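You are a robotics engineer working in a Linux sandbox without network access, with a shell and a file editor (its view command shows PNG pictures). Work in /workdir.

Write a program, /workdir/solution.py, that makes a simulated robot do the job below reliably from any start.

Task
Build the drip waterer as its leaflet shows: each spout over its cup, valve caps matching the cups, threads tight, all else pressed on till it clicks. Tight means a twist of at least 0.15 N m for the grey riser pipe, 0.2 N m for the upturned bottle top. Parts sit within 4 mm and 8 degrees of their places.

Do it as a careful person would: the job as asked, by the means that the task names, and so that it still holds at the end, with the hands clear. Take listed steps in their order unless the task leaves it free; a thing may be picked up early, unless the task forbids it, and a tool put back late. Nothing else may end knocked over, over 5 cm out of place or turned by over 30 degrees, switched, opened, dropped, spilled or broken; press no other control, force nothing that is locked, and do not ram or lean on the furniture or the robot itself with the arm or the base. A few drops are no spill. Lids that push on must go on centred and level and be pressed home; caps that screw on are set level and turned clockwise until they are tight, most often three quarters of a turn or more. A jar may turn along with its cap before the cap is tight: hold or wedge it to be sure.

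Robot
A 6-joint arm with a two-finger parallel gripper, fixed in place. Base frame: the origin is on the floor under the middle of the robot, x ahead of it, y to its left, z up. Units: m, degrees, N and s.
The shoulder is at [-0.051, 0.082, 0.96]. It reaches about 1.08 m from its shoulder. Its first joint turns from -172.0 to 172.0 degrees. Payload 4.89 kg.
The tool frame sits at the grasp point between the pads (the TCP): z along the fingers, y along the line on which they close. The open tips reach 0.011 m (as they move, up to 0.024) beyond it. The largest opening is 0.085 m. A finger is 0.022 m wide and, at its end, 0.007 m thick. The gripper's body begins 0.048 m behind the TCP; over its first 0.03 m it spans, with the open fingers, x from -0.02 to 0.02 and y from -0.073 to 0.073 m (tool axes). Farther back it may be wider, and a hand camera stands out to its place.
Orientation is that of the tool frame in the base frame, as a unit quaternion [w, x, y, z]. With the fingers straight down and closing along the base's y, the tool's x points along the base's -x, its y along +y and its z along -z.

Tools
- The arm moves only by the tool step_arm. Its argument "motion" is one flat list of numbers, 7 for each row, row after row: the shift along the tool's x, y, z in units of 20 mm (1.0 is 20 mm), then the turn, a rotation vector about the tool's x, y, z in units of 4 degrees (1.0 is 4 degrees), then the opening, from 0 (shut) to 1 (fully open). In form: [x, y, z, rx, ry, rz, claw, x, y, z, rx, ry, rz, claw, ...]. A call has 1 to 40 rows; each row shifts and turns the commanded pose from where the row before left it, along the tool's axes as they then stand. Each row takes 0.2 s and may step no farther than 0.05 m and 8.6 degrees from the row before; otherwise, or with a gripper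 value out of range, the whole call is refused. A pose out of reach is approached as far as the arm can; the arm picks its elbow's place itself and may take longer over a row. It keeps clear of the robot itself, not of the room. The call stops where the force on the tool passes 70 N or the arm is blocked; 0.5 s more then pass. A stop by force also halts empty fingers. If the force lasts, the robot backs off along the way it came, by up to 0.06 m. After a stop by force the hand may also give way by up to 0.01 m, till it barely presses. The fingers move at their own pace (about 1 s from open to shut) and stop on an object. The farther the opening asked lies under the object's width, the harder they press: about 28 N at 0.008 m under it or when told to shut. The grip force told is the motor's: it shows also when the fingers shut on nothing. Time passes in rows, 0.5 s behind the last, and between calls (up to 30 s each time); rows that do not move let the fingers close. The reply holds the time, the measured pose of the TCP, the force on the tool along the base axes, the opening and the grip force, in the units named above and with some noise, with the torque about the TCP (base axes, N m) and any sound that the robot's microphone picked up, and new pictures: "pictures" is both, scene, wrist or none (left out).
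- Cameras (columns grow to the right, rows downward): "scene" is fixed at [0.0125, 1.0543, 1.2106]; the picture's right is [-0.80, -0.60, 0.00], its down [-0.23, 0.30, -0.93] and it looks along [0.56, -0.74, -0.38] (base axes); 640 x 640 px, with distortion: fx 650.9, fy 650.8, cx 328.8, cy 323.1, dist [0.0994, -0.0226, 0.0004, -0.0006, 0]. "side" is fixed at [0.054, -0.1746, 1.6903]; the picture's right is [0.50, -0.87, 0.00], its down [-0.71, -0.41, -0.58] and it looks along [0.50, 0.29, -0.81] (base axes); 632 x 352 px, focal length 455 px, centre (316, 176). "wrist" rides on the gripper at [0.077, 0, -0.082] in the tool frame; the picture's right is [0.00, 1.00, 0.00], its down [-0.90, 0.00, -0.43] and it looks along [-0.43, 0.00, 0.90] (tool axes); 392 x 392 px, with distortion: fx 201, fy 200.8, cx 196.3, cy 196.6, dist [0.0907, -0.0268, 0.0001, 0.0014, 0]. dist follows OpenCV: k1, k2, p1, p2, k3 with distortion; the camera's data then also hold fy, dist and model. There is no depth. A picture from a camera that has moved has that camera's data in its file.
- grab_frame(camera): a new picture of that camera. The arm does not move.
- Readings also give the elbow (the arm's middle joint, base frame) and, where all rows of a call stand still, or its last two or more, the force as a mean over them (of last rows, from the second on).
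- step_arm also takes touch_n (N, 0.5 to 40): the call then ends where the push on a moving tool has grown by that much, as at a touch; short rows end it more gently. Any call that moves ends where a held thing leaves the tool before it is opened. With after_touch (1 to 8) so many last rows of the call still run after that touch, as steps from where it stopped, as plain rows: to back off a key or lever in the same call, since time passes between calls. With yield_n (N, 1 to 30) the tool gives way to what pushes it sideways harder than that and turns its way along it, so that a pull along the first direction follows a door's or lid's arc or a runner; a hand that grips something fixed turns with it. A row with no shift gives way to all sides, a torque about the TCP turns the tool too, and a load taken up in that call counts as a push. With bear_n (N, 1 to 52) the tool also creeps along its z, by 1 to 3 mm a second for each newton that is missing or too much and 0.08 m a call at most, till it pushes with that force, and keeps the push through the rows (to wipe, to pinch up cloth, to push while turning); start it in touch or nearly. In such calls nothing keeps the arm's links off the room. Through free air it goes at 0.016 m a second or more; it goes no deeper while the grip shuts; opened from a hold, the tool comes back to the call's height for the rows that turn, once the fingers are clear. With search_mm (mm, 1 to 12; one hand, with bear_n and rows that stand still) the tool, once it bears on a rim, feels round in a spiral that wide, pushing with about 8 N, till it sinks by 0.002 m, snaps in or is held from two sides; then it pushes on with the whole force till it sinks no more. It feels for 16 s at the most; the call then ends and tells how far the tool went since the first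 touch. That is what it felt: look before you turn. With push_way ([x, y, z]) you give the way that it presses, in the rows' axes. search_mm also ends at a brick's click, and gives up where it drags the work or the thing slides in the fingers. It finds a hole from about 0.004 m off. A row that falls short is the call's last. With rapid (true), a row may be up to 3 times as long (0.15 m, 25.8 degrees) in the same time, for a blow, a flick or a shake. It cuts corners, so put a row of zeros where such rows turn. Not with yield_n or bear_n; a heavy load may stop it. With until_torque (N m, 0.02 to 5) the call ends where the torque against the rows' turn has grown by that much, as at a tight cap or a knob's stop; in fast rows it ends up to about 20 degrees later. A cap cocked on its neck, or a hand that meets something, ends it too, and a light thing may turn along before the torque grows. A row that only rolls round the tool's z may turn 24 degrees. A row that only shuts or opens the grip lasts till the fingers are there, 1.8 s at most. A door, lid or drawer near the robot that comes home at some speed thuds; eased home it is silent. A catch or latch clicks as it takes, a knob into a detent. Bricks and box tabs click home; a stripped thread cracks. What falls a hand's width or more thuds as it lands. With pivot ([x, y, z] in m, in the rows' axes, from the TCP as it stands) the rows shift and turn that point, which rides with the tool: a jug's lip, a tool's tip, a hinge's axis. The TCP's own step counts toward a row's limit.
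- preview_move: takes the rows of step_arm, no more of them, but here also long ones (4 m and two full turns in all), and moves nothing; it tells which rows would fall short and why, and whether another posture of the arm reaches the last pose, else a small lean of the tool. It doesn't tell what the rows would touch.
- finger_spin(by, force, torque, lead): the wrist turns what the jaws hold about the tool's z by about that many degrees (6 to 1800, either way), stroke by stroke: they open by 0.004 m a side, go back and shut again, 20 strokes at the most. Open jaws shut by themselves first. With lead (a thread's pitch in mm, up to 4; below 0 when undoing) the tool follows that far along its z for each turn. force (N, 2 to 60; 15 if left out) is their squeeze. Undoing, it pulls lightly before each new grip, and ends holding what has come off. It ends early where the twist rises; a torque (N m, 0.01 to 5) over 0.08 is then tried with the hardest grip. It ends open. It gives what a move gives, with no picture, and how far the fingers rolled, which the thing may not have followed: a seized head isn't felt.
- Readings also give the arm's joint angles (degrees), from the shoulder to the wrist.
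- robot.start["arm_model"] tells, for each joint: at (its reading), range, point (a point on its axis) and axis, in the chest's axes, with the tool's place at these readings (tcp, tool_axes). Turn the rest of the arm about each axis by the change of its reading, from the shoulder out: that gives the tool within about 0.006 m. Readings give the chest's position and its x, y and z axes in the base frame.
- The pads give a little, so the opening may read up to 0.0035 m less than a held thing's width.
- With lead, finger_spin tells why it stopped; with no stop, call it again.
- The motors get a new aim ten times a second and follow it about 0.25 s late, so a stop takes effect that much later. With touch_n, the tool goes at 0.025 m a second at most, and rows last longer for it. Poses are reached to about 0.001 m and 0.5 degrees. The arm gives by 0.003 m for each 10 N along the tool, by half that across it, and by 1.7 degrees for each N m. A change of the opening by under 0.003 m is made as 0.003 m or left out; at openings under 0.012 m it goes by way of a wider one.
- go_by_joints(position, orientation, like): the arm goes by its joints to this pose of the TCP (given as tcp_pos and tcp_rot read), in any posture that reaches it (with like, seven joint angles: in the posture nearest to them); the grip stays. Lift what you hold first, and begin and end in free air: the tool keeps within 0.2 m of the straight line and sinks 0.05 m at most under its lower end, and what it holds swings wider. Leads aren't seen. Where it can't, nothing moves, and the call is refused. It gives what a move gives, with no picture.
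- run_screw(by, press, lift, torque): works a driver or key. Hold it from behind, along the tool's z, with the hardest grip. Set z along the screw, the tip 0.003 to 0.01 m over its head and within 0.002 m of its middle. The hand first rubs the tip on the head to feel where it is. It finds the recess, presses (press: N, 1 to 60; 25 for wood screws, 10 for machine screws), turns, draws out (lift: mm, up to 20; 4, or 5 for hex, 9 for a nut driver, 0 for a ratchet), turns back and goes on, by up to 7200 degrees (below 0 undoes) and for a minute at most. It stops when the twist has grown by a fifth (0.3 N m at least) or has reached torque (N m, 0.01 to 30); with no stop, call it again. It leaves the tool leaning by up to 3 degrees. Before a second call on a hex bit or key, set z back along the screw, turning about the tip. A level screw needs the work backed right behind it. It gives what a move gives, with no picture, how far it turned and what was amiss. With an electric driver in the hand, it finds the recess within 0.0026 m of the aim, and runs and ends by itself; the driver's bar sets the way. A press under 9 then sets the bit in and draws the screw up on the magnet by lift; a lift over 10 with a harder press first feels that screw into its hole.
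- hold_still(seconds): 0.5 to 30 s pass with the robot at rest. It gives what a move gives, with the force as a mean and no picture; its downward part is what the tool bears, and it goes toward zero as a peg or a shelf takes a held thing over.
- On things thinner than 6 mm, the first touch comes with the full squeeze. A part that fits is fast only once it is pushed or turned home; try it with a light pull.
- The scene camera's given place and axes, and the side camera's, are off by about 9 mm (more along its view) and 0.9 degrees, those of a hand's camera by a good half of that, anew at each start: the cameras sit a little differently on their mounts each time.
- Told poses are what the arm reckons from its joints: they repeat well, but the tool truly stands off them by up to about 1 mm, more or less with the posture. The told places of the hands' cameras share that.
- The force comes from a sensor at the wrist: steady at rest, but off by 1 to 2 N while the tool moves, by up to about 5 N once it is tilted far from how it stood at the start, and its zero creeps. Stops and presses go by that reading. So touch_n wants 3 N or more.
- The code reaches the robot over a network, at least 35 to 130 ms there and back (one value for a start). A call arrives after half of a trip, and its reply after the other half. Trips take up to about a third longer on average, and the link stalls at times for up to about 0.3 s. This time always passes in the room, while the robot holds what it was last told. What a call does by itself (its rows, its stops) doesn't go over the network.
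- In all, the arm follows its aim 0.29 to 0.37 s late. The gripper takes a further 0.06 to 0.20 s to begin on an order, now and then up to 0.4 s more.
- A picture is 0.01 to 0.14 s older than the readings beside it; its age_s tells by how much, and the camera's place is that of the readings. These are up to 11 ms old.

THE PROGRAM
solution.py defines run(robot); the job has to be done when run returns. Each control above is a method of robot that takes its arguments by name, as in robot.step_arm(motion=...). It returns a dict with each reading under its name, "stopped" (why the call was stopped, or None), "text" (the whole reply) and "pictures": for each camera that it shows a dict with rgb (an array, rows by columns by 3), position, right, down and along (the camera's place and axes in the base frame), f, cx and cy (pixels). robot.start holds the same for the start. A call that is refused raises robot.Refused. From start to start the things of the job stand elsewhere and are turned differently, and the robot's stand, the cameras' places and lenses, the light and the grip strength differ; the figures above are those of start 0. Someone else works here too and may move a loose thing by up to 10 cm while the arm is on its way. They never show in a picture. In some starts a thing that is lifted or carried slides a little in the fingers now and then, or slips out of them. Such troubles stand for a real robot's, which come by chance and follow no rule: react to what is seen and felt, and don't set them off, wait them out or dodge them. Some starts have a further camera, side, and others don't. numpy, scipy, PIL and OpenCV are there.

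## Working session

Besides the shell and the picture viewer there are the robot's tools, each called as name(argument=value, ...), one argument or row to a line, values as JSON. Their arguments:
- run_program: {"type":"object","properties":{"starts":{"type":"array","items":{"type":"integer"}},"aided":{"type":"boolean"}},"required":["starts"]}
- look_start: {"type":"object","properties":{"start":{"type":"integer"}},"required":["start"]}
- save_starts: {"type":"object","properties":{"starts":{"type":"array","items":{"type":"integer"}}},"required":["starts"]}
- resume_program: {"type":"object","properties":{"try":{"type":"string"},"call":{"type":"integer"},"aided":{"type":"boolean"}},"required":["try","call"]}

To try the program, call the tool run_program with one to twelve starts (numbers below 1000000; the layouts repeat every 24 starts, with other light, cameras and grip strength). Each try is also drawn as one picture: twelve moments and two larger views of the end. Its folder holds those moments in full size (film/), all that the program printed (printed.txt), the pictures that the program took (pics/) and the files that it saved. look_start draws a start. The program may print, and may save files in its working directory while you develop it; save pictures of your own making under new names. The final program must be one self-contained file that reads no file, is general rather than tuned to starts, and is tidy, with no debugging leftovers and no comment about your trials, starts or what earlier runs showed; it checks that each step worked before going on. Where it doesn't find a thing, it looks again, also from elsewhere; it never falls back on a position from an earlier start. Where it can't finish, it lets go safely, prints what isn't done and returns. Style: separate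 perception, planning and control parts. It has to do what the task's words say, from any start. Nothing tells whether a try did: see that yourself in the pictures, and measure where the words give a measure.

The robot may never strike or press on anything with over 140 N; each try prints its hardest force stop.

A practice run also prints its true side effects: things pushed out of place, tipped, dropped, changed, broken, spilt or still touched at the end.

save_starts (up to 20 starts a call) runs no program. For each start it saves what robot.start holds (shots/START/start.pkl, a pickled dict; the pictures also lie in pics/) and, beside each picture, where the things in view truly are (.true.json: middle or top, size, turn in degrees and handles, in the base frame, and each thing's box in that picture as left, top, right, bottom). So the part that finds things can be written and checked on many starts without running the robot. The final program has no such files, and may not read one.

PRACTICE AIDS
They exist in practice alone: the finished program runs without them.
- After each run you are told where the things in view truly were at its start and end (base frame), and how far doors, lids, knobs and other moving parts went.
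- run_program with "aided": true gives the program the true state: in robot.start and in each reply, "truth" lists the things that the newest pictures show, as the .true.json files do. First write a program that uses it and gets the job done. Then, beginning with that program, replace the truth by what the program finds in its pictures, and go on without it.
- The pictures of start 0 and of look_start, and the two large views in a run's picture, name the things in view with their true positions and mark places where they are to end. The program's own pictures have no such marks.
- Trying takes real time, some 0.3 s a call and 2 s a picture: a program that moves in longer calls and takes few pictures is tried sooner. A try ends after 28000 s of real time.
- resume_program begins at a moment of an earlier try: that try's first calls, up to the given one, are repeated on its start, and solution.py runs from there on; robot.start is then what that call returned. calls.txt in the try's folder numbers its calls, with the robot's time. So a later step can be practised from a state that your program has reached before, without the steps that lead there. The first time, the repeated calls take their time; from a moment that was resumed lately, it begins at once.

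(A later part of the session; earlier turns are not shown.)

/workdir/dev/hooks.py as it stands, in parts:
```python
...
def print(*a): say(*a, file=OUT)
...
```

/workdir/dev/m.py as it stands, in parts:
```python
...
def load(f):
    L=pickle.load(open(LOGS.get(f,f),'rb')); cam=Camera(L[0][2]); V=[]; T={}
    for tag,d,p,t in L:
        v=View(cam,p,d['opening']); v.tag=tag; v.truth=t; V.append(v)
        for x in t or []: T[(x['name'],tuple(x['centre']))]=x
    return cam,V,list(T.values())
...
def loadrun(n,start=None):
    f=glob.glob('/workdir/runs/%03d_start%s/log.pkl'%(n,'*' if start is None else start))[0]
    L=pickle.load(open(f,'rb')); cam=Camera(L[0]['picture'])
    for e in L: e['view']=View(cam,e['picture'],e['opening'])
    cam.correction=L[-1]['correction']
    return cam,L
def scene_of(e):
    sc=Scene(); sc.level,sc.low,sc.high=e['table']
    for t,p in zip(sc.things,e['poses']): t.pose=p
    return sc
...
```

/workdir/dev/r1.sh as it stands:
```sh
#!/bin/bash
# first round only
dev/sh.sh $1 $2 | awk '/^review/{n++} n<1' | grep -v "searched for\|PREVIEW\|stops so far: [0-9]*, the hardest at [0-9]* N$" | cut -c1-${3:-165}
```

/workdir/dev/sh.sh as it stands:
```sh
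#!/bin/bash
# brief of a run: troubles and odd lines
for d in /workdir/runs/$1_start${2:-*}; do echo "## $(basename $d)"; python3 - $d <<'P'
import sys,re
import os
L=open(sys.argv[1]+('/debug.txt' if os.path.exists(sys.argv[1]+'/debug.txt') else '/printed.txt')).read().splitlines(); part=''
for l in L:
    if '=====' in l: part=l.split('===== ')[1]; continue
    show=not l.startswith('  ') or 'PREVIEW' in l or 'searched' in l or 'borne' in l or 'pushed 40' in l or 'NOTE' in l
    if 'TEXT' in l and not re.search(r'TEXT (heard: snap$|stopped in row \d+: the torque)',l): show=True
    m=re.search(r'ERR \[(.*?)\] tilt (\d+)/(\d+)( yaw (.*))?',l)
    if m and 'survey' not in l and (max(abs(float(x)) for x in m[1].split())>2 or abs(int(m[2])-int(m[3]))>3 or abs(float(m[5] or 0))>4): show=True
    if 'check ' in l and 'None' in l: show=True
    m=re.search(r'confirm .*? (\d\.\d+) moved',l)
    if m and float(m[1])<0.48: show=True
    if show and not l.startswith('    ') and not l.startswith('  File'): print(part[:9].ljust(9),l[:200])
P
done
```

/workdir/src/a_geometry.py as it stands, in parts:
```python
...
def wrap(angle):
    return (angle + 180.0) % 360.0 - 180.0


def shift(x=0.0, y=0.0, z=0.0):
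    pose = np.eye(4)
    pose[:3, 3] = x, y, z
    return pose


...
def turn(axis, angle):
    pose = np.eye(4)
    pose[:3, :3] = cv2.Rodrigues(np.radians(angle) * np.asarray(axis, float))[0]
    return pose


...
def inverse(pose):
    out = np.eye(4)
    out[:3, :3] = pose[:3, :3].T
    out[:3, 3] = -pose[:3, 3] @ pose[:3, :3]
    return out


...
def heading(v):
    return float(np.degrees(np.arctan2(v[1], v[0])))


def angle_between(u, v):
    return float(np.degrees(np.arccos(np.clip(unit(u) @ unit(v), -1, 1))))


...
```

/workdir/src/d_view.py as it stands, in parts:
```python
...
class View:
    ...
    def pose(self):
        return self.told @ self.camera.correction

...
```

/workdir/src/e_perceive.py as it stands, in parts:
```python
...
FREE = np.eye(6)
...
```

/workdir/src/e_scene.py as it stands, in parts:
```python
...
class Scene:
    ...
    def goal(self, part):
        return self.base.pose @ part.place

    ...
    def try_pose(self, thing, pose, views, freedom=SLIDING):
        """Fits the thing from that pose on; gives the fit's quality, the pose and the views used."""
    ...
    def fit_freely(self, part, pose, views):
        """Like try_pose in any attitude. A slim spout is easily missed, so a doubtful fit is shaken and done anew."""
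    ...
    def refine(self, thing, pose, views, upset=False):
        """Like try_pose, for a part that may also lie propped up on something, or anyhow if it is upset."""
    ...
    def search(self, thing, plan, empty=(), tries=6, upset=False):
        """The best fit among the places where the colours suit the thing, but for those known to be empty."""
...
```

```bash
cd /workdir && cat > /tmp/b.py <<'E'
import pickle,sys,numpy as np
for st in sys.argv[2:]:
    L=pickle.load(open(f'runs/{sys.argv[1]}_start{st}/log.pkl','rb'))
    last=None
    for e in L:
        b=[t for t in e['truth'] if 'base' in t['name']]
        if b:
            c=np.array(b[0]['centre'])
            if last is None or np.abs(c-last).max()>0.0015: print(st,e['call'],e['by'][:3],c,b[0]['yaw']); last=c
E
python /tmp/b.py 029 121 137 133 141 127 129 130 125; grep -n "" runs/029_start137/debug.txt | grep -E "#7(1[0-9]|2[0-9]|3[0-9]|4[0-3]) " | cut -c1-200; sed -n 714,742p runs/029_start137/calls.txt | cut -c1-150
```

```text
121 5 ['look_from', 'find_table', 'survey'] [0.651 0.246 0.749] -91.0
121 724 ['look_at', 'inspect', 'sightings'] [0.654 0.237 0.749] -92.0
137 5 ['look_from', 'find_table', 'survey'] [0.564 0.295 0.749] -92.0
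137 726 ['look_at', 'inspect', 'sightings'] [0.565 0.286 0.749] -93.0
133 5 ['look_from', 'find_table', 'survey'] [0.613 0.295 0.749] -91.0
133 411 ['look_at', 'inspect', 'sightings'] [0.622 0.258 0.749] -95.0
133 496 ['look_at', 'inspect', 'sightings'] [0.625 0.233 0.749] -96.0
133 739 ['look_at', 'inspect', 'sightings'] [0.624 0.219 0.749] -96.0
141 5 ['look_from', 'find_table', 'survey'] [0.555 0.35  0.749] -90.0
141 580 ['look_at', 'inspect', 'sightings'] [0.556 0.346 0.749] -90.0
141 745 ['set_down', 'carry', 'seat'] [0.552 0.357 0.749] -90.0
141 748 ['look_at', 'inspect', 'sightings'] [0.549 0.387 0.749] -89.0
141 752 ['look_at', 'inspect', 'sightings'] [0.544 0.385 0.749] -91.0
141 876 ['set_down', 'carry', 'seat'] [0.54  0.386 0.749] -92.0
141 1062 ['look_at', 'inspect', 'sightings'] [0.535 0.413 0.749] -92.0
127 5 ['look_from', 'find_table', 'survey'] [0.555 0.25  0.749] -90.0
127 806 ['set_down', 'carry', 'seat'] [0.552 0.26  0.749] -90.0
127 809 ['look_at', 'inspect', 'sightings'] [0.546 0.29  0.749] -90.0
127 853 ['look_at', 'inspect', 'sightings'] [0.547 0.295 0.749] -89.0
127 995 ['look_at', 'inspect', 'sightings'] [0.543 0.283 0.749] -90.0
127 1084 ['set_down', 'carry', 'restand'] [0.554 0.219 0.749] -90.0
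127 1088 ['look_at', 'inspect', 'sightings'] [0.559 0.255 0.749] -96.0
127 1102 ['look_at', 'inspect', 'sightings'] [0.59  0.23  0.749] -87.0
127 1105 ['look_at', 'inspect', 'sightings'] [0.59  0.233 0.749] -87.0
127 1115 ['look_at', 'search_plans', 'sightings'] [0.583 0.254 0.749] -87.0
127 1185 ['sweep', 'search_plans', 'sightings'] [0.583 0.26  0.749] -87.0
129 5 ['look_from', 'find_table', 'survey'] [0.648 0.169 0.749] -92.0
129 573 ['look_at', 'inspect', 'sightings'] [0.65  0.163 0.749] -93.0
129 1200 ['set_down', 'carry', 'seat'] [0.648 0.173 0.749] -93.0
129 1280 ['set_down', 'carry', 'seat'] [0.644 0.172 0.749] -94.0
129 1337 ['look_at', 'inspect', 'sightings'] [0.642 0.172 0.749] -94.0
129 1366 ['look_at', 'inspect', 'sightings'] [0.631 0.187 0.749] -95.0
130 5 ['look_from', 'find_table', 'survey'] [0.583 0.233 0.749] -95.0
130 568 ['look_at', 'inspect', 'sightings'] [0.584 0.231 0.749] -95.0
125 5 ['look_from', 'find_table', 'survey'] [0.665 0.255 0.749] -87.0
170:  1398s #710 confirm blue cup's spout 0.21 moved [-0.0005  0.0013  0.01  ] ERR [-95.9   7.5   1.8] tilt 77/5 yaw 27.9
171:  1416s #712 grasp (0.037, 0.006, 0.008, 0, None) 180
172:  1416s #713 checked 0.53 0.62 1.8
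173:  1416s #713 check blue cup's spout [0. 0. 0.] ERR [ 1.6 -0.6  1. ] tilt 0/5 yaw 0.4
174:  1426s #719 pushed 22 [0.5799 0.2376 0.8197] []
175:  1426s #720 TEXT heard: snap
176:  1429s #720 pushed 40 [0.5809 0.2371 0.8181] ['snap']
177:  1433s #723 checked 0.21 0.58 1.8
178:  1433s #723 check blue cup's spout [0. 0. 0.] ERR [-0.7  0.6 -1.5] tilt 0/0 yaw 0.7
179:  1433s #723 ===== white cup's spout
180:  1445s #732 confirm white cup's spout 0.74 moved [ 0.0005 -0.      0.    ] ERR [-0.8 -1.1 -0.5] tilt 0/1 yaw -0.4
181:  1450s #734 grasp (0.037, 0.006, 0.008, 0, None) 180
182:  1450s #735 checked 0.44 0.45 1.1
183:  1450s #735 check white cup's spout [0. 0. 0.] ERR [-0.8 -1.1 -0.5] tilt 0/1 yaw -0.4
184:  1464s #743 checked 0.24 0.27 0.5
185:  1464s #743 check base [ 0.2 -0.5  0. ] ERR [-0.8  7.6 -0.5] tilt 0/0 yaw 0.3
186:  1464s #743 in hand [-0.9  1.5 -0.6  0.5] 0.67 2.4
714 1417.6 s step_arm
715 1420.7 s step_arm
716 1422.2 s step_arm
717 1422.3 s grab_frame
718 1423.3 s step_arm
719 1425.8 s step_arm
720 1429.2 s step_arm
721 1430.7 s step_arm
722 1432.6 s step_arm
723 1432.7 s grab_frame
724 1433.1 s preview_move
725 1437.0 s step_arm
726 1437.0 s grab_frame
727 1437.2 s preview_move
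728 1442.0 s step_arm
729 1442.1 s grab_frame
730 1442.2 s preview_move
731 1445.1 s step_arm
732 1445.2 s grab_frame
733 1446.1 s preview_move
734 1450.2 s step_arm
735 1450.3 s grab_frame
736 1451.4 s step_arm
737 1454.5 s step_arm
738 1456.0 s step_arm
739 1456.0 s grab_frame
740 1457.5 s step_arm
741 1457.8 s preview_move
742 1463.9 s step_arm
```

```bash
cd /workdir && cat dev/m.py | head -60; cat > /tmp/c.py <<'E'
import sys; sys.path.insert(0,'dev')
import pickle,numpy as np
np.set_printoptions(precision=3,suppress=True,linewidth=200)
L=pickle.load(open(f'runs/{sys.argv[1]}_start{sys.argv[2]}/log.pkl','rb'))
for e in L:
    if int(sys.argv[3])<=e['call']<=int(sys.argv[4]):
        p=e['picture']
        print(e['call'],e['by'][:3],np.array(p['position']),np.array(p['along']),e['opening'])
        print('    ',[(t['name'][-8:],t['centre'],t['yaw']) for t in e['truth'] if 'base' in t['name'] or 'spout' in t['name']])
        print('    ',[None if q is None else q[:3,3].round(3).tolist() for q in e['poses'][12:16]])
E
python /tmp/c.py 029 137 710 730
```

```text
import sys,pickle,glob,time; sys.path.insert(0,'/workdir'); sys.path.insert(0,'/workdir/dev')
SRC=sorted(glob.glob('/workdir/src/*.py'),key=lambda f:f.replace('a2_','az_').replace('/a_','/aa_'))
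exec(compile(''.join(open(f).read() for f in SRC),'all','exec'))
np.set_printoptions(precision=4,suppress=True,linewidth=200)
LOGS={int(f.split('start')[1].split('/')[0]):f for f in glob.glob('/workdir/runs/01[67]_start*/log.pkl')}
def load(f):
    L=pickle.load(open(LOGS.get(f,f),'rb')); cam=Camera(L[0][2]); V=[]; T={}
    for tag,d,p,t in L:
        v=View(cam,p,d['opening']); v.tag=tag; v.truth=t; V.append(v)
        for x in t or []: T[(x['name'],tuple(x['centre']))]=x
    return cam,V,list(T.values())
def tile(ims,cols,f='v/a.png'):
    h=max(i.shape[0] for i in ims); w=max(i.shape[1] for i in ims)
    M=np.zeros(((len(ims)+cols-1)//cols*h,cols*w,3),np.uint8)
    for k,i in enumerate(ims): M[k//cols*h:k//cols*h+i.shape[0],k%cols*w:k%cols*w+i.shape[1]]=i
    cv2.imwrite('/workdir/'+f,M)
def draw(v,P,scale=3,crop=None,at=None):
    im=cv2.resize(v.rgb[...,::-1],None,fx=scale,fy=scale,interpolation=cv2.INTER_CUBIC)
    uv=v.project(P) if len(P) else np.zeros((0,2))
    for u in (uv+0.5)*scale-0.5:
        if abs(u).max()<5000: cv2.circle(im,(int(round(u[0])),int(round(u[1]))),1,(255,0,255),-1)
    if crop:
        m=(((np.median(uv,0) if at is None else v.project(np.array([at]))[0])+.5)*scale).astype(int); im=cv2.copyMakeBorder(im,crop,crop,crop,crop,0); m=np.clip(m,0,int(392*scale)); im=im[m[1]:m[1]+2*crop,m[0]:m[0]+2*crop]
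    return im
def true_pose(t):
    n=t['name']; c=np.array(t['centre'])
    if 'cup' in n: return flat(c[0],c[1],0.72,t['yaw'])@shift(-0.009)
    if 'spout' in n: return flat(c[0],c[1],0.732,t['yaw']-90)@shift(-0.0285)
    if t['tilt']>4: 
        P=turn(Z,t['yaw'])@turn(Y,t['tilt']); return shift(*c)@P@shift(0,0,-(0.055 if 'pipe' in n else 0.0205))
    return flat(c[0],c[1],t['foot_top_z'][0],t['yaw'])
def DEBUG(*a):
    if VERB: print('   ',*a)
VERB=False; STATE={}
def truth_for(th,T):
    key={'riser pipe':'pipe','base':'base','strainer':'strainer','drain cap':'drain'}.get(th.name)
    if th.name.endswith('cup'): key=th.name.split()[0]+' succ'
    if 'valve' in th.name: key=th.name
    if 'spout' in th.name and 'rack' not in th.name: key='spout'
    c=[t for t in T if key and key in t['name']]
    if not c or th.pose is None: return None
    return min((true_pose(t) for t in c),key=lambda P:np.linalg.norm(P[:3,3]-th.pose[:3,3]))
def err(th,T):
    P=truth_for(th,T)
    if P is None: return ''
    return ' err %s tilt %.1f yaw %.1f'%(np.round((th.centre-apply(P,th.kind.centre))*1000,1),angle_between(P[:3,2],th.pose[:3,2]),0 if th.kind.symmetric else wrap(heading(th.pose[:3,0])-heading(P[:3,0])))
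def overlay(sc,v,scale=2):
    P=[apply(t.pose,outline(t.kind,t.pose,v,sc.solids(t))[0]) for t in sc.things if t.pose is not None]
    im=cv2.resize(v.rgb[...,::-1],None,fx=scale,fy=scale,interpolation=cv2.INTER_CUBIC)
    for u in np.round((v.project(np.concatenate(P))+0.5)*scale-0.5).astype(int):
        if 0<=u.min() and u.max()<392*scale: im[u[1],u[0]]=(255,0,255)
    return im
def loadrun(n,start=None):
    f=glob.glob('/workdir/runs/%03d_start%s/log.pkl'%(n,'*' if start is None else start))[0]
    L=pickle.load(open(f,'rb')); cam=Camera(L[0]['picture'])
    for e in L: e['view']=View(cam,e['picture'],e['opening'])
    cam.correction=L[-1]['correction']
    return cam,L
def scene_of(e):
    sc=Scene(); sc.level,sc.low,sc.high=e['table']
710 ['look_at', 'inspect', 'sightings'] [0.412 0.22  1.027] [ 0.363  0.223 -0.905] 0.0204
     [('rer base', [0.564, 0.294, 0.749], -92.0), ('er spout', [0.548, 0.239, 0.819], -93.0), ('er spout', [0.534, -0.061, 0.787], -170.0), ('er spout', [0.555, 0.314, 0.82], -92.0), ('er spout', [0.558, 0.389, 0.82], -93.0)]
     [[0.586, 0.388, 0.764], [0.583, 0.313, 0.764], [0.58, 0.238, 0.765], [0.537, -0.09, 0.732]]
713 ['take', 'push_on', 'install'] [0.501 0.24  0.961] [ 0.431 -0.016 -0.902] 0.0264
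     [('rer base', [0.564, 0.294, 0.749], -92.0), ('er spout', [0.548, 0.239, 0.819], -93.0), ('er spout', [0.534, -0.061, 0.787], -170.0), ('er spout', [0.555, 0.314, 0.82], -92.0), ('er spout', [0.558, 0.389, 0.82], -93.0)]
     [[0.586, 0.388, 0.764], [0.583, 0.313, 0.764], [0.578, 0.237, 0.765], [0.537, -0.09, 0.732]]
717 ['SNAP', 'take', 'push_on'] [0.501 0.24  0.901] [ 0.431 -0.016 -0.902] 0.0101
     [('rer base', [0.564, 0.294, 0.749], -92.0), ('er spout', [0.548, 0.239, 0.819], -93.0), ('er spout', [0.534, -0.061, 0.787], -170.0), ('er spout', [0.555, 0.314, 0.82], -92.0), ('er spout', [0.558, 0.389, 0.82], -93.0)]
     [[0.586, 0.388, 0.764], [0.583, 0.313, 0.764], [0.578, 0.237, 0.765], [0.537, -0.09, 0.732]]
723 ['sees_in_place', 'install', 'attempt'] [0.503 0.242 0.959] [ 0.429 -0.024 -0.903] 0.0204
     [('rer base', [0.564, 0.294, 0.749], -92.0), ('er spout', [0.552, 0.239, 0.82], -93.0), ('er spout', [0.534, -0.061, 0.787], -170.0), ('er spout', [0.555, 0.314, 0.82], -92.0), ('er spout', [0.558, 0.389, 0.82], -93.0)]
     [[0.586, 0.388, 0.764], [0.583, 0.313, 0.764], [0.58, 0.238, 0.764], [0.537, -0.09, 0.732]]
726 ['look_at', 'inspect', 'sightings'] [0.51  0.036 0.981] [ 0.145 -0.631 -0.762] 0.0204
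     [('rer base', [0.565, 0.286, 0.749], -93.0), ('er spout', [0.551, 0.232, 0.82], -93.0), ('er spout', [0.534, -0.061, 0.787], -170.0), ('er spout', [0.555, 0.306, 0.82], -92.0), ('er spout', [0.559, 0.381, 0.82], -93.0)]
     [[0.586, 0.388, 0.764], [0.583, 0.313, 0.764], [0.58, 0.238, 0.764], [0.537, -0.09, 0.732]]
729 ['look_at', 'inspect', 'sightings'] [ 0.486 -0.15   0.981] [ 0.303  0.578 -0.758] 0.0204
     [('rer base', [0.565, 0.286, 0.749], -93.0), ('er spout', [0.551, 0.232, 0.82], -93.0), ('er spout', [0.534, -0.061, 0.787], -170.0), ('er spout', [0.555, 0.306, 0.82], -92.0), ('er spout', [0.559, 0.381, 0.82], -93.0)]
     [[0.586, 0.388, 0.764], [0.583, 0.313, 0.764], [0.58, 0.238, 0.764], [0.537, -0.09, 0.732]]
```

```bash
cd /workdir && for s in 141 127 129 130 125; do echo "######## $s"; bash dev/r1.sh 029 $s 150 | grep -v "confirm.*spout 0\.[0-3]" | head -16; done
```

```text
######## 141
## 029_start141
red cup   red cup: it is not to be seen in its place
red valve   496s #292 pushed 40 [0.6101 0.4455 0.8082] ['snap']
blue valv   578s #338 check blue valve cap None NONE
blue valv blue valve cap: it is no longer where it was
blue valv   590s #348 confirm blue valve cap 0.0 moved [ 0.0003 -0.0008  0.    ] ERR [44.9 53.6 -0.5] tilt 0/0
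white val   699s #409 pushed 40 [0.6109 0.2209 0.8085] ['snap']
red cup's   830s #482 confirm red cup's spout 0.45 moved [-0.0014 -0.      0.    ] ERR [1.1 2.6 0.5] tilt 0/5 yaw -3.3
red cup's   906s #510 pushed 40 [0.5766 0.4466 0.8164] ['snap']
yellow cu   970s #546 confirm yellow cup's spout 0.48 moved [-0.0023  0.0001  0.    ] ERR [0.  0.3 0.5] tilt 0/4 yaw 1.6
yellow cu   1048s #574 pushed 40 [0.5714 0.3705 0.8187] ['snap']
blue cup'   1085s #597 check base None NONE
blue cup'   1156s #632 confirm blue cup's spout 0.46 moved [-0.0021 -0.0003  0.    ] ERR [ 0.8 -0.3  0.5] tilt 0/4 yaw 2.0
blue cup' blue cup's spout: it does not stand on its stem
blue cup' blue cup's spout: there is no way to take it
blue cup'   1351s #715 elsewhere blue cup's spout 0.49 ERR [-83.1  15.6  -8.1] tilt 69/0 yaw 123.0
######## 127
## 029_start127
red cup   red cup: it is not to be seen in its place
white cup   328s #205 confirm white cup 0.54 moved [0.0005 0.0004 0.    ] ERR [-0.   0.6 -0.4] tilt 0/0 yaw 5.7
white cup   332s #208 check white cup [0. 0. 0.] ERR [-0.   0.6 -0.4] tilt 0/0 yaw 5.7
red valve   429s #260 pushed 40 [0.6113 0.345  0.8087] ['snap']
blue valv   540s #323 pushed 40 [0.6106 0.1945 0.8088] ['snap']
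white val   597s #355 pushed 40 [0.6104 0.1202 0.8089] ['snap']
red cup's   658s #390 confirm red cup's spout 0.48 moved [-0.0027 -0.      0.    ] ERR [ 0.9 -0.3  1.1] tilt 0/4 yaw 0.0
red cup's   1109s #576 check red cup's spout [0. 0. 0.] ERR [ 0.9 -0.3  1.1] tilt 0/4 yaw 0.0
yellow cu   1182s #618 confirm yellow cup's spout 0.46 moved [-0.0025  0.      0.    ] ERR [ 1.1 -0.9  1.1] tilt 0/4 yaw 1.2
blue cup'   1322s #681 confirm blue cup's spout 0.46 moved [-0.0027  0.0006  0.    ] ERR [1.  0.3 1.1] tilt 0/4 yaw -0.0
blue cup' blue cup's spout: it does not stand on its stem
blue cup' blue cup's spout: there is no way to take it
blue cup'   1565s #776 elsewhere blue cup's spout 0.55 ERR [-77.1   0.1 -25.3] tilt 30/0 yaw 98.2
blue cup' blue cup's spout: there is no way to take it
blue cup'   1655s #806 check base None NONE
######## 129
## 029_start129
red cup     130s #82 check base [ 0.8 -0.4  0. ] ERR [ 2.1 -0.8  1.2] tilt 0/0 yaw -0.4
red cup     152s #95 confirm red cup 0.42 moved [0.0012 0.0009 0.    ] ERR [1.6 0.2 1.2] tilt 0/0 yaw 1.1
yellow va   442s #256 pushed 40 [0.7066 0.1867 0.8093] ['snap']
blue valv   477s #278 check base [0.8 0.4 0. ] ERR [ 2.1 -0.   1.2] tilt 0/0 yaw -0.4
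red cup's   658s #374 confirm red cup's spout 0.46 moved [-0.0023  0.0001  0.    ] ERR [ 2.4 -4.   2.7] tilt 0/4 yaw 6.6
red cup's   1108s #560 check red cup's spout [0. 0. 0.] ERR [ 2.4 -4.   2.7] tilt 0/4 yaw 6.6
red cup's   1122s #567 pushed 40 [0.6719 0.2629 0.8195] ['snap']
red cup's   1126s #570 check red cup's spout [0. 0. 0.] ERR [ 0.6 -4.1  0.2] tilt 0/0 yaw 6.7
yellow cu   1163s #590 check base None NONE
yellow cu   1267s #643 confirm yellow cup's spout 0.47 moved [-0.0017 -0.      0.    ] ERR [3.4 4.5 2.7] tilt 0/4 yaw -8.4
blue cup'   1394s #703 confirm blue cup's spout 0.45 moved [-0.0018  0.0009  0.    ] ERR [ 2.6 -1.1  2.7] tilt 0/5 yaw 2.9
blue cup' blue cup's spout: it does not stand on its stem
blue cup'   2372s #1082 check blue cup's spout [0. 0. 0.] ERR [ 46.1  24.7 -19.9] tilt 141/5 yaw 104.8
blue cup' blue cup's spout: the fingers did not get hold of it
blue cup'   2417s #1104 confirm blue cup's spout 0.41 moved [-0.0016 -0.0012  0.0017] ERR [ 48.5 -46.3  -8.1] tilt 153/5 yaw 97.5
######## 130
## 029_start130
red cup     215s #137 confirm red cup 0.46 moved [0.0017 0.0039 0.    ] ERR [-0.2  2.4 -4.6] tilt 0/9 yaw -4.5
red cup   red cup: it is not to be seen in its place
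red cup     229s #147 confirm red cup 0.58 moved [-0.0025 -0.0009  0.0067] ERR [0.6 0.5 3. ] tilt 9/9 yaw -1.0
red cup     299s #183 check red cup [0. 0. 0.] ERR [4.6 3.5 7. ] tilt 9/0 yaw 3.0
red valve   559s #339 pushed 40 [0.6488 0.3232 0.8091] ['snap']
red cup's   788s #476 confirm red cup's spout 0.52 moved [ 0.0003 -0.0002 -0.0005] ERR [-0.2  0.8  2.5] tilt 92/96 yaw 113.4
red cup's red cup's spout: it does not stand on its stem
red cup's   806s #486 confirm red cup's spout 0.51 moved [-0.0002 -0.0001  0.0005] ERR [-0.3  0.6  3.1] tilt 92/96 yaw 113.6
red cup's   818s #489 check red cup's spout [0. 0. 0.] ERR [-0.3  0.6  3.1] tilt 92/96 yaw 113.6
red cup's   837s #500 TEXT stopped in row 19: the held thing left the tool; the commanded pose is now the measured one
red cup's red cup's spout: it slipped out of the fingers
red cup's   879s #519 confirm red cup's spout 0.54 moved [-0.0003  0.0007 -0.0004] ERR [ 1.6  0.3 -0.1] tilt 92/94 yaw -179.1
red cup's red cup's spout: there is no way to take it
red cup's   972s #553 confirm red cup's spout 0.51 moved [-0.0026 -0.0002  0.    ] ERR [ 2.1 -0.1  0.9] tilt 0/4 yaw -0.3
red cup's   976s #556 check red cup's spout [0. 0. 0.] ERR [ 2.1 -0.1  0.9] tilt 0/4 yaw -0.3
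######## 125
## 029_start125
yellow cu   208s #129 confirm yellow cup 0.46 moved [0.001  0.0006 0.    ] ERR [2.2 0.5 0.2] tilt 0/0 yaw -0.2
yellow va   427s #257 pushed 40 [0.721  0.2773 0.809 ] ['snap']
white val   535s #320 pushed 40 [0.7283 0.1273 0.8096] ['snap']
red cup's   599s #357 confirm red cup's spout 0.5 moved [-0.0032  0.0002  0.    ] ERR [1.  0.2 1.7] tilt 0/4 yaw -0.7
yellow cu   696s #411 confirm yellow cup's spout 0.49 moved [-0.0023  0.0004  0.    ] ERR [1.5 0.5 1.7] tilt 0/4 yaw 1.2
blue cup'   840s #474 confirm blue cup's spout 0.46 moved [-0.0029 -0.0002  0.    ] ERR [1.6 0.2 1.7] tilt 0/5 yaw 0.6
blue cup' blue cup's spout: it does not stand on its stem
blue cup' blue cup's spout: there is no way to take it
blue cup'   1045s #560 elsewhere blue cup's spout 0.34 ERR [ 22.4 -15.4 -11.5] tilt 40/1 yaw -75.1
blue cup' blue cup's spout: there is no way to take it
blue cup'   1125s #589 TEXT heard: snap | stops so far: 1, the hardest at 71 N | stopped in row 40: the force on the tool passed its limit at 71 N (th
blue cup' blue cup's spout: the arm was stopped on its way
blue cup'   1587s #779 check blue cup's spout [0. 0. 0.] ERR [22.2 13.6 -4.9] tilt 116/0 yaw -50.6
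blue cup' blue cup's spout: the fingers met something
white cup   1702s #839 elsewhere white cup's spout 0.43 ERR [-79.8  -1.3 -23.1] tilt 15/0 yaw 111.6
```

```bash
cd /workdir && for s in 141 127 130; do echo "######## $s"; sed -n '/===== red cup$/,/===== yellow cup$/p' runs/029_start$s/debug.txt | head -24 | cut -c1-170; done; grep -l "not to be seen in its place" runs/02[678]*/debug.txt
```

```text
######## 141
  73s #62 ===== red cup
  104s #71 confirm red cup 0.69 moved [-0.0001  0.0001  0.    ] ERR [-1.5  0.4 -1. ] tilt 0/0 yaw 1.5
  110s #73 grasp (0.033, 0.009, 0.008, 12, None) 300
  110s #74 checked 0.57 0.59 0.2
  110s #74 check red cup [0. 0. 0.] ERR [-1.5  0.4 -1. ] tilt 0/0 yaw 1.5
  132s #83 checked 0.62 0.64 0.3
  132s #83 check base [-0.2 -0.2  0. ] ERR [-1.4  0.3 -1. ] tilt 0/0 yaw -0.0
  139s #85 lowered [ 0.3 -0.4 -0.1] [-1.2, -0.7, 1.1]
  157s #96 confirm red cup 0.6 moved [ 0.     -0.0008  0.    ] ERR [-1.  -0.1 -1. ] tilt 0/0 yaw -2.0
red cup: it is not to be seen in its place
  159s #97 ===== red cup
  171s #106 confirm red cup 0.61 moved [ 0.0002 -0.001   0.0012] ERR [-0.8 -0.2  0.2] tilt 0/0 yaw -2.3
  175s #108 grasp (0.033, 0.009, 0.008, 0, None) 180
  175s #109 checked 0.54 0.62 0.7
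  175s #109 check red cup [0. 0. 0.] ERR [-0.8 -0.2  0.2] tilt 0/0 yaw -2.3
  184s #117 checked 0.71 0.74 0.3
  184s #117 check base [-0.2 -0.1  0. ] ERR [-1.4  0.4 -1. ] tilt 0/0 yaw -0.0
  190s #119 lowered [0.2 0.4 1.7] [-0.1, -0.4, 0.9]
  205s #130 confirm red cup 0.56 moved [0.0004 0.0005 0.    ] ERR [-1.3  0.5 -1. ] tilt 0/0 yaw -2.1
  205s #130 ===== yellow cup
######## 127
  75s #62 ===== red cup
  106s #71 confirm red cup 0.63 moved [0.     0.0003 0.    ] ERR [ 0.2 -0.1 -0.4] tilt 0/0 yaw 3.3
  110s #73 grasp (0.033, 0.009, 0.008, 24, None) 120
  110s #74 checked 0.58 0.56 0.5
  110s #74 check red cup [0. 0. 0.] ERR [ 0.2 -0.1 -0.4] tilt 0/0 yaw 3.3
  125s #82 checked 0.61 0.65 0.3
  125s #82 check base [-0.2  0.1  0. ] ERR [-0.1 -0.2 -0.4] tilt 0/0 yaw -0.1
  132s #84 lowered [-0.3  0.  -0.1] [-2.2, -1.1, 5.7]
  147s #95 confirm red cup 0.58 moved [ 0.     -0.0001  0.    ] ERR [ 0.2 -0.2 -0.4] tilt 0/0 yaw -1.2
red cup: it is not to be seen in its place
  150s #96 ===== red cup
  162s #105 confirm red cup 0.58 moved [-0.     -0.0005  0.0005] ERR [ 0.2 -0.6  0.1] tilt 0/0 yaw -1.4
  165s #107 grasp (0.033, 0.009, 0.008, 0, None) 180
  165s #108 checked 0.49 0.57 1.1
  165s #108 check red cup [0. 0. 0.] ERR [ 0.2 -0.6  0.1] tilt 0/0 yaw -1.4
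  174s #116 checked 0.68 0.75 0.5
  174s #116 check base [-0.5  0.1  0. ] ERR [-0.3 -0.2 -0.4] tilt 0/0 yaw 0.0
  182s #118 lowered [0.2 0.  0.9] [-0.1, 0.4, 1.4]
  197s #129 confirm red cup 0.56 moved [-0.0005 -0.      0.    ] ERR [ 0.1  0.1 -0.4] tilt 0/0 yaw -0.9
  197s #129 ===== yellow cup
######## 130
  74s #62 ===== red cup
  104s #71 confirm red cup 0.66 moved [ 0.0002 -0.0002  0.    ] ERR [ 1.   0.4 -0.6] tilt 0/0 yaw -0.2
  109s #73 grasp (0.033, 0.009, 0.008, 0, None) 195
  109s #74 checked 0.47 0.53 1.1
  109s #74 check red cup [0. 0. 0.] ERR [ 1.   0.4 -0.6] tilt 0/0 yaw -0.2
  123s #82 checked 0.64 0.68 0.4
  123s #82 check base [-0.3  0.2  0. ] ERR [ 1.5  0.7 -0.6] tilt 0/0 yaw 0.0
  127s #84 lowered [ 1.1  0.4 11.9] [-0.3, 0.5, -0.2]
  133s #87 lowered [-0.4  0.3 10.6] [0.0, -0.7, 0.1]
  138s #90 lowered [ 0.7 -0.2  8. ] [-1.2, 0.4, 0.4]
  143s #93 lowered [0.5 0.4 8. ] [-0.4, 0.5, 1.1]
  149s #96 lowered [ 0.5 -0.6  4.8] [-0.5, -0.2, -0.8]
  154s #99 lowered [0.2 0.3 6.9] [-0.7, 0.0, -0.3]
  159s #102 lowered [-0.5  0.4  6.9] [-0.2, -0.2, 0.7]
  164s #105 lowered [ 0.8 -0.5  5.2] [-0.2, 0.2, -0.7]
  170s #108 lowered [-0.5  0.6  4.5] [-0.2, -0.2, -0.6]
  172s #112 checked 0.61 0.7 0.5
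  172s #112 check base [-0.5  0.   0. ] ERR [ 1.2  0.5 -0.6] tilt 0/0 yaw 0.0
  178s #114 lowered [0.3 0.3 5.3] [-0.1, -0.2, -0.5]
  184s #117 lowered [-0.1 -0.6  6.7] [0.0, -0.4, 0.7]
  189s #120 lowered [-0.   0.3  4.5] [-0.2, -0.2, -0.2]
  194s #123 lowered [ 0.9 -0.   6.1] [-0.3, 0.3, -0.4]
  200s #126 lowered [-0.6  0.6  2.9] [-0.1, 0.2, 0.6]
  215s #137 confirm red cup 0.46 moved [0.0017 0.0039 0.    ] ERR [-0.2  2.4 -4.6] tilt 0/9 yaw -4.5
runs/027_start92/debug.txt
runs/027_start95/debug.txt
```

```bash
cd /workdir && sed -n 60,80p dev/m.py; cat > dev/t17.py <<'E'
exec(open('/workdir/dev/m.py').read())
LEAN=shift(z=0.0135)@turn(Y,4.5)@shift(z=-0.012)
for st in map(int,sys.argv[1:]):
    cam,L=loadrun(29,st)
    for i,e in enumerate(L):
        if e['by'][:2]==['look_at','inspect'] and L[i-1]['by'][0] in('set_down',) and i+2<len(L) and L[i+2]['by'][:2]==['look_at','inspect']:
            sc=scene_of(e); held=L[i-1]['held']
            if not held or 'spout' not in held: continue
            th=[t for t in sc.things if t.name==held][0]
            V=[x['view'] for x in L[i:i+3]]
            T=[t for t in e['truth'] if 'spout' in t['name']]
            t=min(T,key=lambda t:np.linalg.norm(t['centre']-th.centre))
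            if t['tilt']>10: continue
            def show(row): return '%.2f y%5.1f t%.1f a%.1f'%(row[0],wrap(heading(row[1][:3,0])-t['yaw']+90),angle_between(row[1][:3,2],Z),np.hypot(*(inverse(sc.goal(th))@row[1])[:2,3])*1000)
            up=sc.try_pose(th,th.pose,V); ln=sc.try_pose(th,th.pose@shift(z=-0.0015)@LEAN,V)
            print(st,e['call'],'true tilt',t['tilt'],'yaw %.0f'%wrap(t['yaw']-heading(sc.base.pose[:3,0])),'| up',show(up),'| lean',show(ln),'| lean+free',show(sc.try_pose(th,ln[1],V,FREE)),'| free',show(sc.fit_freely(th,th.pose,V)),'| refine',show(sc.refine(th,th.pose,V,True)),flush=True)
E
(python dev/t17.py 108 121 125 127 129 130 > /tmp/o1 2>&1 &) ; python dev/t17.py 133 135 137 138 141 122 > /tmp/o2 2>&1; sleep 20; cat /tmp/o1 /tmp/o2
```

```text
    sc=Scene(); sc.level,sc.low,sc.high=e['table']
    for t,p in zip(sc.things,e['poses']): t.pose=p
    return sc
def named(sc,n): return [t for t in sc.things if t.name==n][0]
def ERR(*a): return ''
108 602 true tilt 4 yaw -3 | up 0.47 y -6.6 t0.3 a1.6 | lean 0.61 y  0.1 t4.3 a0.4 | lean+free 0.63 y -0.2 t3.5 a0.9 | free 0.61 y  1.1 t3.6 a0.7 | refine 0.63 y -0.1 t3.1 a1.0
108 675 true tilt 5 yaw -1 | up 0.49 y -9.5 t0.0 a1.6 | lean 0.62 y  0.2 t4.5 a0.7 | lean+free 0.63 y -0.1 t4.7 a0.8 | free 0.63 y  0.1 t3.7 a0.3 | refine 0.63 y -0.0 t3.7 a0.5
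108 738 true tilt 5 yaw 1 | up 0.50 y  5.1 t0.0 a1.5 | lean 0.62 y -0.2 t4.5 a0.7 | lean+free 0.64 y  0.9 t4.9 a1.1 | free 0.64 y -1.2 t4.0 a0.7 | refine 0.64 y -1.2 t4.0 a0.7
108 784 true tilt 4 yaw -1 | up 0.52 y -2.0 t0.0 a1.6 | lean 0.67 y -2.2 t4.5 a1.5 | lean+free 0.69 y  0.0 t4.0 a0.7 | free 0.69 y -0.0 t3.8 a0.4 | refine 0.69 y  0.1 t3.9 a0.5
121 458 true tilt 4 yaw -4 | up 0.48 y  3.6 t0.0 a2.7 | lean 0.65 y -0.4 t4.5 a1.4 | lean+free 0.68 y  0.1 t3.9 a1.0 | free 0.67 y  0.0 t4.4 a0.9 | refine 0.67 y  0.0 t4.0 a0.8
121 684 true tilt 5 yaw -2 | up 0.48 y  8.6 t0.0 a1.7 | lean 0.60 y  0.6 t4.5 a0.4 | lean+free 0.61 y -0.7 t4.4 a0.2 | free 0.62 y  0.6 t5.6 a1.2 | refine 0.62 y  0.6 t5.6 a1.2
121 1315 true tilt 5 yaw -7 | up 0.45 y  2.4 t0.1 a1.8 | lean 0.60 y  1.0 t4.4 a0.3 | lean+free 0.70 y -0.7 t5.5 a1.4 | free 0.61 y  5.0 t5.5 a1.0 | refine 0.62 y  0.8 t4.3 a0.4
125 351 true tilt 4 yaw 1 | up 0.50 y -0.7 t0.0 a3.3 | lean 0.60 y -1.0 t4.5 a0.9 | lean+free 0.61 y -1.0 t4.7 a1.1 | free 0.60 y -0.3 t3.0 a0.9 | refine 0.52 y -0.3 t0.0 a3.9
125 405 true tilt 4 yaw -1 | up 0.49 y  1.2 t0.0 a2.4 | lean 0.60 y  1.3 t4.5 a1.5 | lean+free 0.60 y  0.3 t4.3 a1.6 | free 0.59 y  0.6 t4.1 a0.8 | refine 0.51 y  1.4 t0.0 a3.6
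125 468 true tilt 5 yaw -1 | up 0.46 y  0.6 t0.0 a2.9 | lean 0.58 y  0.9 t4.5 a0.5 | lean+free 0.60 y  0.5 t4.5 a0.6 | free 0.62 y -1.1 t4.6 a0.3 | refine 0.62 y -1.1 t4.6 a0.3
125 866 true tilt 5 yaw 1 | up 0.49 y -0.4 t0.0 a1.5 | lean 0.66 y -0.1 t4.5 a0.8 | lean+free 0.68 y -0.4 t5.1 a1.2 | free 0.65 y  1.1 t4.5 a1.1 | refine 0.69 y -0.2 t4.8 a0.8
127 384 true tilt 4 yaw -2 | up 0.48 y  0.0 t0.0 a2.7 | lean 0.63 y  0.4 t4.5 a0.9 | lean+free 0.63 y -0.1 t3.7 a1.1 | free 0.63 y -0.1 t3.6 a0.8 | refine 0.64 y -0.0 t3.1 a1.0
127 612 true tilt 4 yaw -0 | up 0.46 y  1.2 t0.0 a2.5 | lean 0.59 y  0.5 t4.5 a0.7 | lean+free 0.62 y -0.5 t5.3 a1.2 | free 0.62 y -0.2 t5.2 a1.2 | refine 0.62 y -0.2 t5.2 a1.2
127 675 true tilt 4 yaw -0 | up 0.46 y -0.0 t0.0 a2.8 | lean 0.62 y  0.2 t4.5 a1.1 | lean+free 0.62 y -0.7 t4.9 a1.5 | free 0.61 y -1.6 t5.1 a2.2 | refine 0.64 y -0.7 t4.9 a1.6
129 368 true tilt 4 yaw -1 | up 0.46 y  6.6 t0.0 a2.3 | lean 0.60 y  0.4 t4.5 a0.6 | lean+free 0.66 y -0.7 t4.6 a1.6 | free 0.63 y -0.9 t4.4 a0.5 | refine 0.64 y -1.1 t3.7 a1.4
129 637 true tilt 4 yaw -2 | up 0.47 y -8.4 t0.0 a1.7 | lean 0.59 y  1.7 t4.5 a0.0 | lean+free 0.66 y -1.2 t5.0 a1.5 | free 0.61 y  1.2 t5.2 a0.6 | refine 0.61 y  1.2 t5.2 a0.6
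129 697 true tilt 5 yaw -2 | up 0.45 y  2.9 t0.0 a2.0 | lean 0.63 y  0.5 t4.5 a0.8 | lean+free 0.68 y -1.2 t4.9 a1.7 | free 0.66 y -2.1 t5.1 a1.9 | refine 0.67 y -0.6 t4.7 a1.7
129 1526 true tilt 0 yaw -1 | up 0.25 y  5.5 t0.0 a154.5 | lean 0.26 y-11.0 t4.5 a153.5 | lean+free 0.26 y -7.1 t3.2 a153.3 | free 0.38 y 22.4 t14.1 a157.8 | refine 0.38 y 22.4 t14.1 a157.8
130 547 true tilt 4 yaw -4 | up 0.51 y -0.3 t0.0 a2.6 | lean 0.65 y -1.4 t4.5 a0.5 | lean+free 0.66 y -1.0 t3.5 a0.6 | free 0.65 y -0.8 t3.3 a0.8 | refine 0.57 y -0.9 t0.0 a4.1
130 592 true tilt 5 yaw -2 | up 0.47 y  0.7 t0.0 a1.0 | lean 0.60 y  1.2 t4.5 a2.5 | lean+free 0.65 y  0.1 t3.6 a1.7 | free 0.64 y -0.1 t3.5 a2.0 | refine 0.65 y -0.1 t3.6 a1.8
130 661 true tilt 4 yaw -0 | up 0.48 y  0.8 t0.0 a2.8 | lean 0.62 y  0.0 t4.5 a2.8 | lean+free 0.66 y -0.1 t3.9 a2.5 | free 0.64 y -1.4 t3.9 a2.0 | refine 0.66 y -0.1 t4.0 a2.5
133 371 true tilt 4 yaw -3 | up 0.49 y  0.3 t0.0 a3.6 | lean 0.63 y -1.0 t4.5 a0.8 | lean+free 0.64 y -0.9 t3.9 a1.2 | free 0.60 y -0.7 t4.2 a0.8 | refine 0.65 y -0.9 t3.8 a1.2
133 457 true tilt 4 yaw -1 | up 0.45 y -8.7 t0.0 a1.7 | lean 0.56 y  1.2 t4.5 a0.8 | lean+free 0.58 y  0.1 t3.4 a1.6 | free 0.61 y -1.9 t4.2 a0.5 | refine 0.61 y -1.9 t4.2 a0.5
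133 535 true tilt 4 yaw -0 | up 0.43 y -0.2 t0.0 a1.7 | lean 0.59 y -0.0 t4.5 a1.0 | lean+free 0.59 y -0.6 t4.9 a1.2 | free 0.61 y -2.8 t4.2 a1.2 | refine 0.61 y -2.8 t4.2 a1.2
135 369 true tilt 5 yaw -2 | up 0.47 y  1.3 t0.0 a3.5 | lean 0.57 y  1.9 t4.5 a0.7 | lean+free 0.58 y  1.2 t4.4 a1.1 | free 0.59 y  2.1 t4.1 a1.3 | refine 0.51 y  0.7 t0.0 a4.6
135 469 true tilt 4 yaw -2 | up 0.49 y  0.8 t0.0 a3.7 | lean 0.58 y  1.4 t4.5 a0.6 | lean+free 0.59 y  0.8 t4.4 a0.5 | free 0.60 y  0.7 t3.6 a0.5 | refine 0.54 y -0.0 t0.0 a4.2
135 512 true tilt 4 yaw -2 | up 0.51 y  0.2 t0.0 a3.1 | lean 0.60 y  1.3 t4.5 a1.7 | lean+free 0.62 y  0.8 t4.9 a1.7 | free 0.57 y  1.5 t2.8 a1.3 | refine 0.51 y  0.2 t0.0 a3.4
135 555 true tilt 4 yaw 1 | up 0.46 y -0.5 t0.0 a3.3 | lean 0.60 y  0.8 t4.5 a1.3 | lean+free 0.59 y  1.0 t4.5 a1.1 | free 0.59 y  0.1 t4.1 a1.2 | refine 0.51 y -0.9 t0.0 a4.5
135 646 true tilt 3 yaw -0 | up 0.52 y  0.3 t0.0 a2.5 | lean 0.62 y  1.1 t4.5 a1.8 | lean+free 0.61 y  0.5 t4.4 a1.8 | free 0.61 y  2.2 t4.9 a2.0 | refine 0.53 y  0.2 t0.0 a3.0
135 706 true tilt 4 yaw -3 | up 0.45 y  0.7 t0.0 a2.5 | lean 0.55 y -0.6 t4.5 a2.7 | lean+free 0.57 y -1.9 t5.2 a2.7 | free 0.58 y -1.9 t5.7 a1.4 | refine 0.49 y -1.1 t0.0 a4.2
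135 840 true tilt 5 yaw -3 | up 0.41 y  4.8 t0.0 a0.9 | lean 0.56 y  1.1 t4.5 a3.3 | lean+free 0.58 y -0.1 t4.4 a2.9 | free 0.58 y -0.2 t5.7 a2.0 | refine 0.48 y  0.3 t0.0 a5.9
135 1077 true tilt 4 yaw -2 | up 0.46 y -8.5 t0.0 a2.6 | lean 0.60 y  0.8 t4.5 a2.9 | lean+free 0.63 y -0.0 t5.1 a2.8 | free 0.61 y  1.2 t4.8 a3.5 | refine 0.62 y -0.0 t5.1 a2.8
137 347 true tilt 5 yaw -1 | up 0.48 y -0.2 t0.0 a2.4 | lean 0.57 y  0.4 t4.5 a0.7 | lean+free 0.62 y -0.8 t3.1 a0.8 | free 0.62 y -0.9 t3.1 a0.8 | refine 0.53 y -0.8 t0.0 a4.5
137 458 true tilt 5 yaw -1 | up 0.49 y  8.3 t0.0 a1.9 | lean 0.60 y  0.7 t4.5 a0.4 | lean+free 0.64 y -0.3 t3.6 a0.6 | free 0.63 y  0.0 t3.3 a0.6 | refine 0.64 y -0.3 t3.5 a0.7
137 521 true tilt 5 yaw -1 | up 0.45 y  0.4 t0.0 a2.1 | lean 0.65 y  0.3 t4.5 a1.4 | lean+free 0.65 y -0.2 t4.6 a1.5 | free 0.63 y  0.6 t4.9 a2.3 | refine 0.54 y  0.1 t0.0 a4.8
137 870 true tilt 0 yaw -1 | up 0.21 y 18.5 t0.0 a2.8 | lean 0.19 y-13.8 t4.5 a2.8 | lean+free 0.20 y-12.9 t6.4 a5.6 | free 0.29 y -8.4 t12.0 a11.8 | refine 0.22 y-10.7 t0.0 a3.5
Traceback (most recent call last):
  File "/workdir/dev/t17.py", line 12, in <module>
    t=min(T,key=lambda t:np.linalg.norm(t['centre']-th.centre))
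ValueError: min() iterable argument is empty
```

```bash
cd /workdir && cat > /tmp/s.py <<'E'
import glob,re,numpy as np
rows=[]
for f in sorted(glob.glob('runs/02[3-9]_*/debug.txt')):
    L=open(f).read().splitlines(); part=''
    for a,b in zip(L,L[1:]):
        if '=====' in a: part=a.split('===== ')[1]
        if ' checked ' in a and 'check base' in b:
            q=list(map(float,a.split('checked')[1].split()))
            m=re.search(r'ERR \[(.*?)\]',b)
            e=np.hypot(*list(map(float,m.group(1).split()))[:2]) if m else -1
            rows.append((q[0],q[1],q[2],e,f[5:17],part))
good=[r for r in rows if 0<=r[3]<3]; bad=[r for r in rows if r[3]>=3 or r[3]<0]
print(len(good),np.percentile([max(r[:2]) for r in good],[0,0.5,1,2,5,10,50]))
for r in sorted(good,key=lambda r:max(r[:2]))[:14]: print(r)
print(len(bad))
for r in sorted(bad,key=lambda r:-max(r[:2]))[:24]: print(r)
E
python /tmp/s.py; cat dev/ed.py
```

```text
739 [0.25   0.3069 0.3538 0.41   0.49   0.53   0.61  ]
(0.19, 0.25, 1.3, np.float64(1.8788294228055935), '027_start92/', 'red cup')
(0.24, 0.26, 0.6, np.float64(0.6324555320336759), '027_start92/', "red cup's spout")
(0.17, 0.26, 1.9, np.float64(2.4331050121192876), '029_start141', "blue cup's spout")
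(0.27, 0.3, 1.1, np.float64(1.3152946437965907), '027_start92/', "yellow cup's spout")
(0.28, 0.31, 0.9, np.float64(1.0816653826391969), '027_start92/', 'yellow cup')
(0.2, 0.32, 3.5, np.float64(0.5), '027_start92/', 'yellow cup')
(0.33, 0.34, 0.4, np.float64(0.6324555320336759), '023_start29/', 'white cup')
(0.3, 0.35, 0.8, np.float64(1.2165525060596438), '027_start92/', 'yellow valve cap')
(0.35, 0.36, 0.3, np.float64(1.4212670403551897), '023_start22/', 'white cup')
(0.29, 0.36, 2.0, np.float64(0.5), '027_start92/', 'red valve cap')
(0.28, 0.37, 1.0, np.float64(0.7280109889280518), '027_start92/', 'blue cup')
(0.35, 0.38, 1.1, np.float64(0.8602325267042626), '023_start21/', 'riser pipe')
(0.32, 0.38, 2.6, np.float64(1.6643316977093237), '027_start19/', 'riser pipe')
(0.37, 0.38, 0.4, np.float64(0.894427190999916), '027_start92/', "blue cup's spout")
55
(0.42, 0.65, 2.2, np.float64(3.492849839314596), '029_start135', "blue cup's spout")
(0.46, 0.65, 1.8, np.float64(3.492849839314596), '029_start135', 'bottle top')
(0.36, 0.63, 2.5, np.float64(3.492849839314596), '029_start135', "white cup's spout")
(0.37, 0.63, 1.5, np.float64(3.492849839314596), '029_start135', 'riser pipe')
(0.57, 0.63, 0.7, -1, '029_start137', "white cup's spout")
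(0.34, 0.63, 3.5, -1, '029_start141', "blue cup's spout")
(0.45, 0.62, 2.0, np.float64(3.492849839314596), '029_start135', "yellow cup's spout")
(0.25, 0.54, 5.3, -1, '029_start129', "yellow cup's spout")
(0.33, 0.54, 2.5, np.float64(3.492849839314596), '029_start135', 'drain cap')
(0.22, 0.38, 4.7, -1, '029_start121', "white cup's spout")
(0.15, 0.38, 5.0, -1, '029_start129', "blue cup's spout")
(0.21, 0.37, 2.4, np.float64(8.558621384311845), '029_start122', "blue cup's spout")
(0.19, 0.37, 7.1, -1, '029_start137', 'riser pipe')
(0.19, 0.33, 3.6, -1, '027_start92/', 'yellow cup')
(0.24, 0.33, 2.4, np.float64(8.926925562588725), '029_start121', "blue cup's spout")
(0.16, 0.33, 2.3, -1, '029_start137', 'riser pipe')
(0.17, 0.33, 2.1, -1, '029_start137', 'riser pipe')
(0.17, 0.33, 3.0, -1, '029_start137', 'riser pipe')
(0.29, 0.32, 0.7, np.float64(8.614522621712709), '029_start137', 'drain cap')
(0.18, 0.32, 1.7, np.float64(8.161494961096281), '029_start137', 'riser pipe')
(0.24, 0.31, 1.3, np.float64(9.319334740205441), '029_start137', 'drain cap')
(0.25, 0.31, 2.2, np.float64(8.161494961096281), '029_start137', 'drain cap')
(0.25, 0.31, 1.6, np.float64(8.161494961096281), '029_start137', 'drain cap')
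(0.28, 0.31, 1.7, np.float64(8.161494961096281), '029_start137', 'drain cap')
def sub(f,a,b):
    f='/workdir/'+f; s=open(f).read(); assert s.count(a)==1,(f,s.count(a),a); open(f,'w').write(s.replace(a,b,1))
def cut(f,a,b,new):
    """replace from the start of a up to the start of b (None: the end)"""
    f='/workdir/'+f; s=open(f).read(); i=s.index(a); j=len(s) if b is None else s.index(b,i+1); open(f,'w').write(s[:i]+new+s[j:])
```

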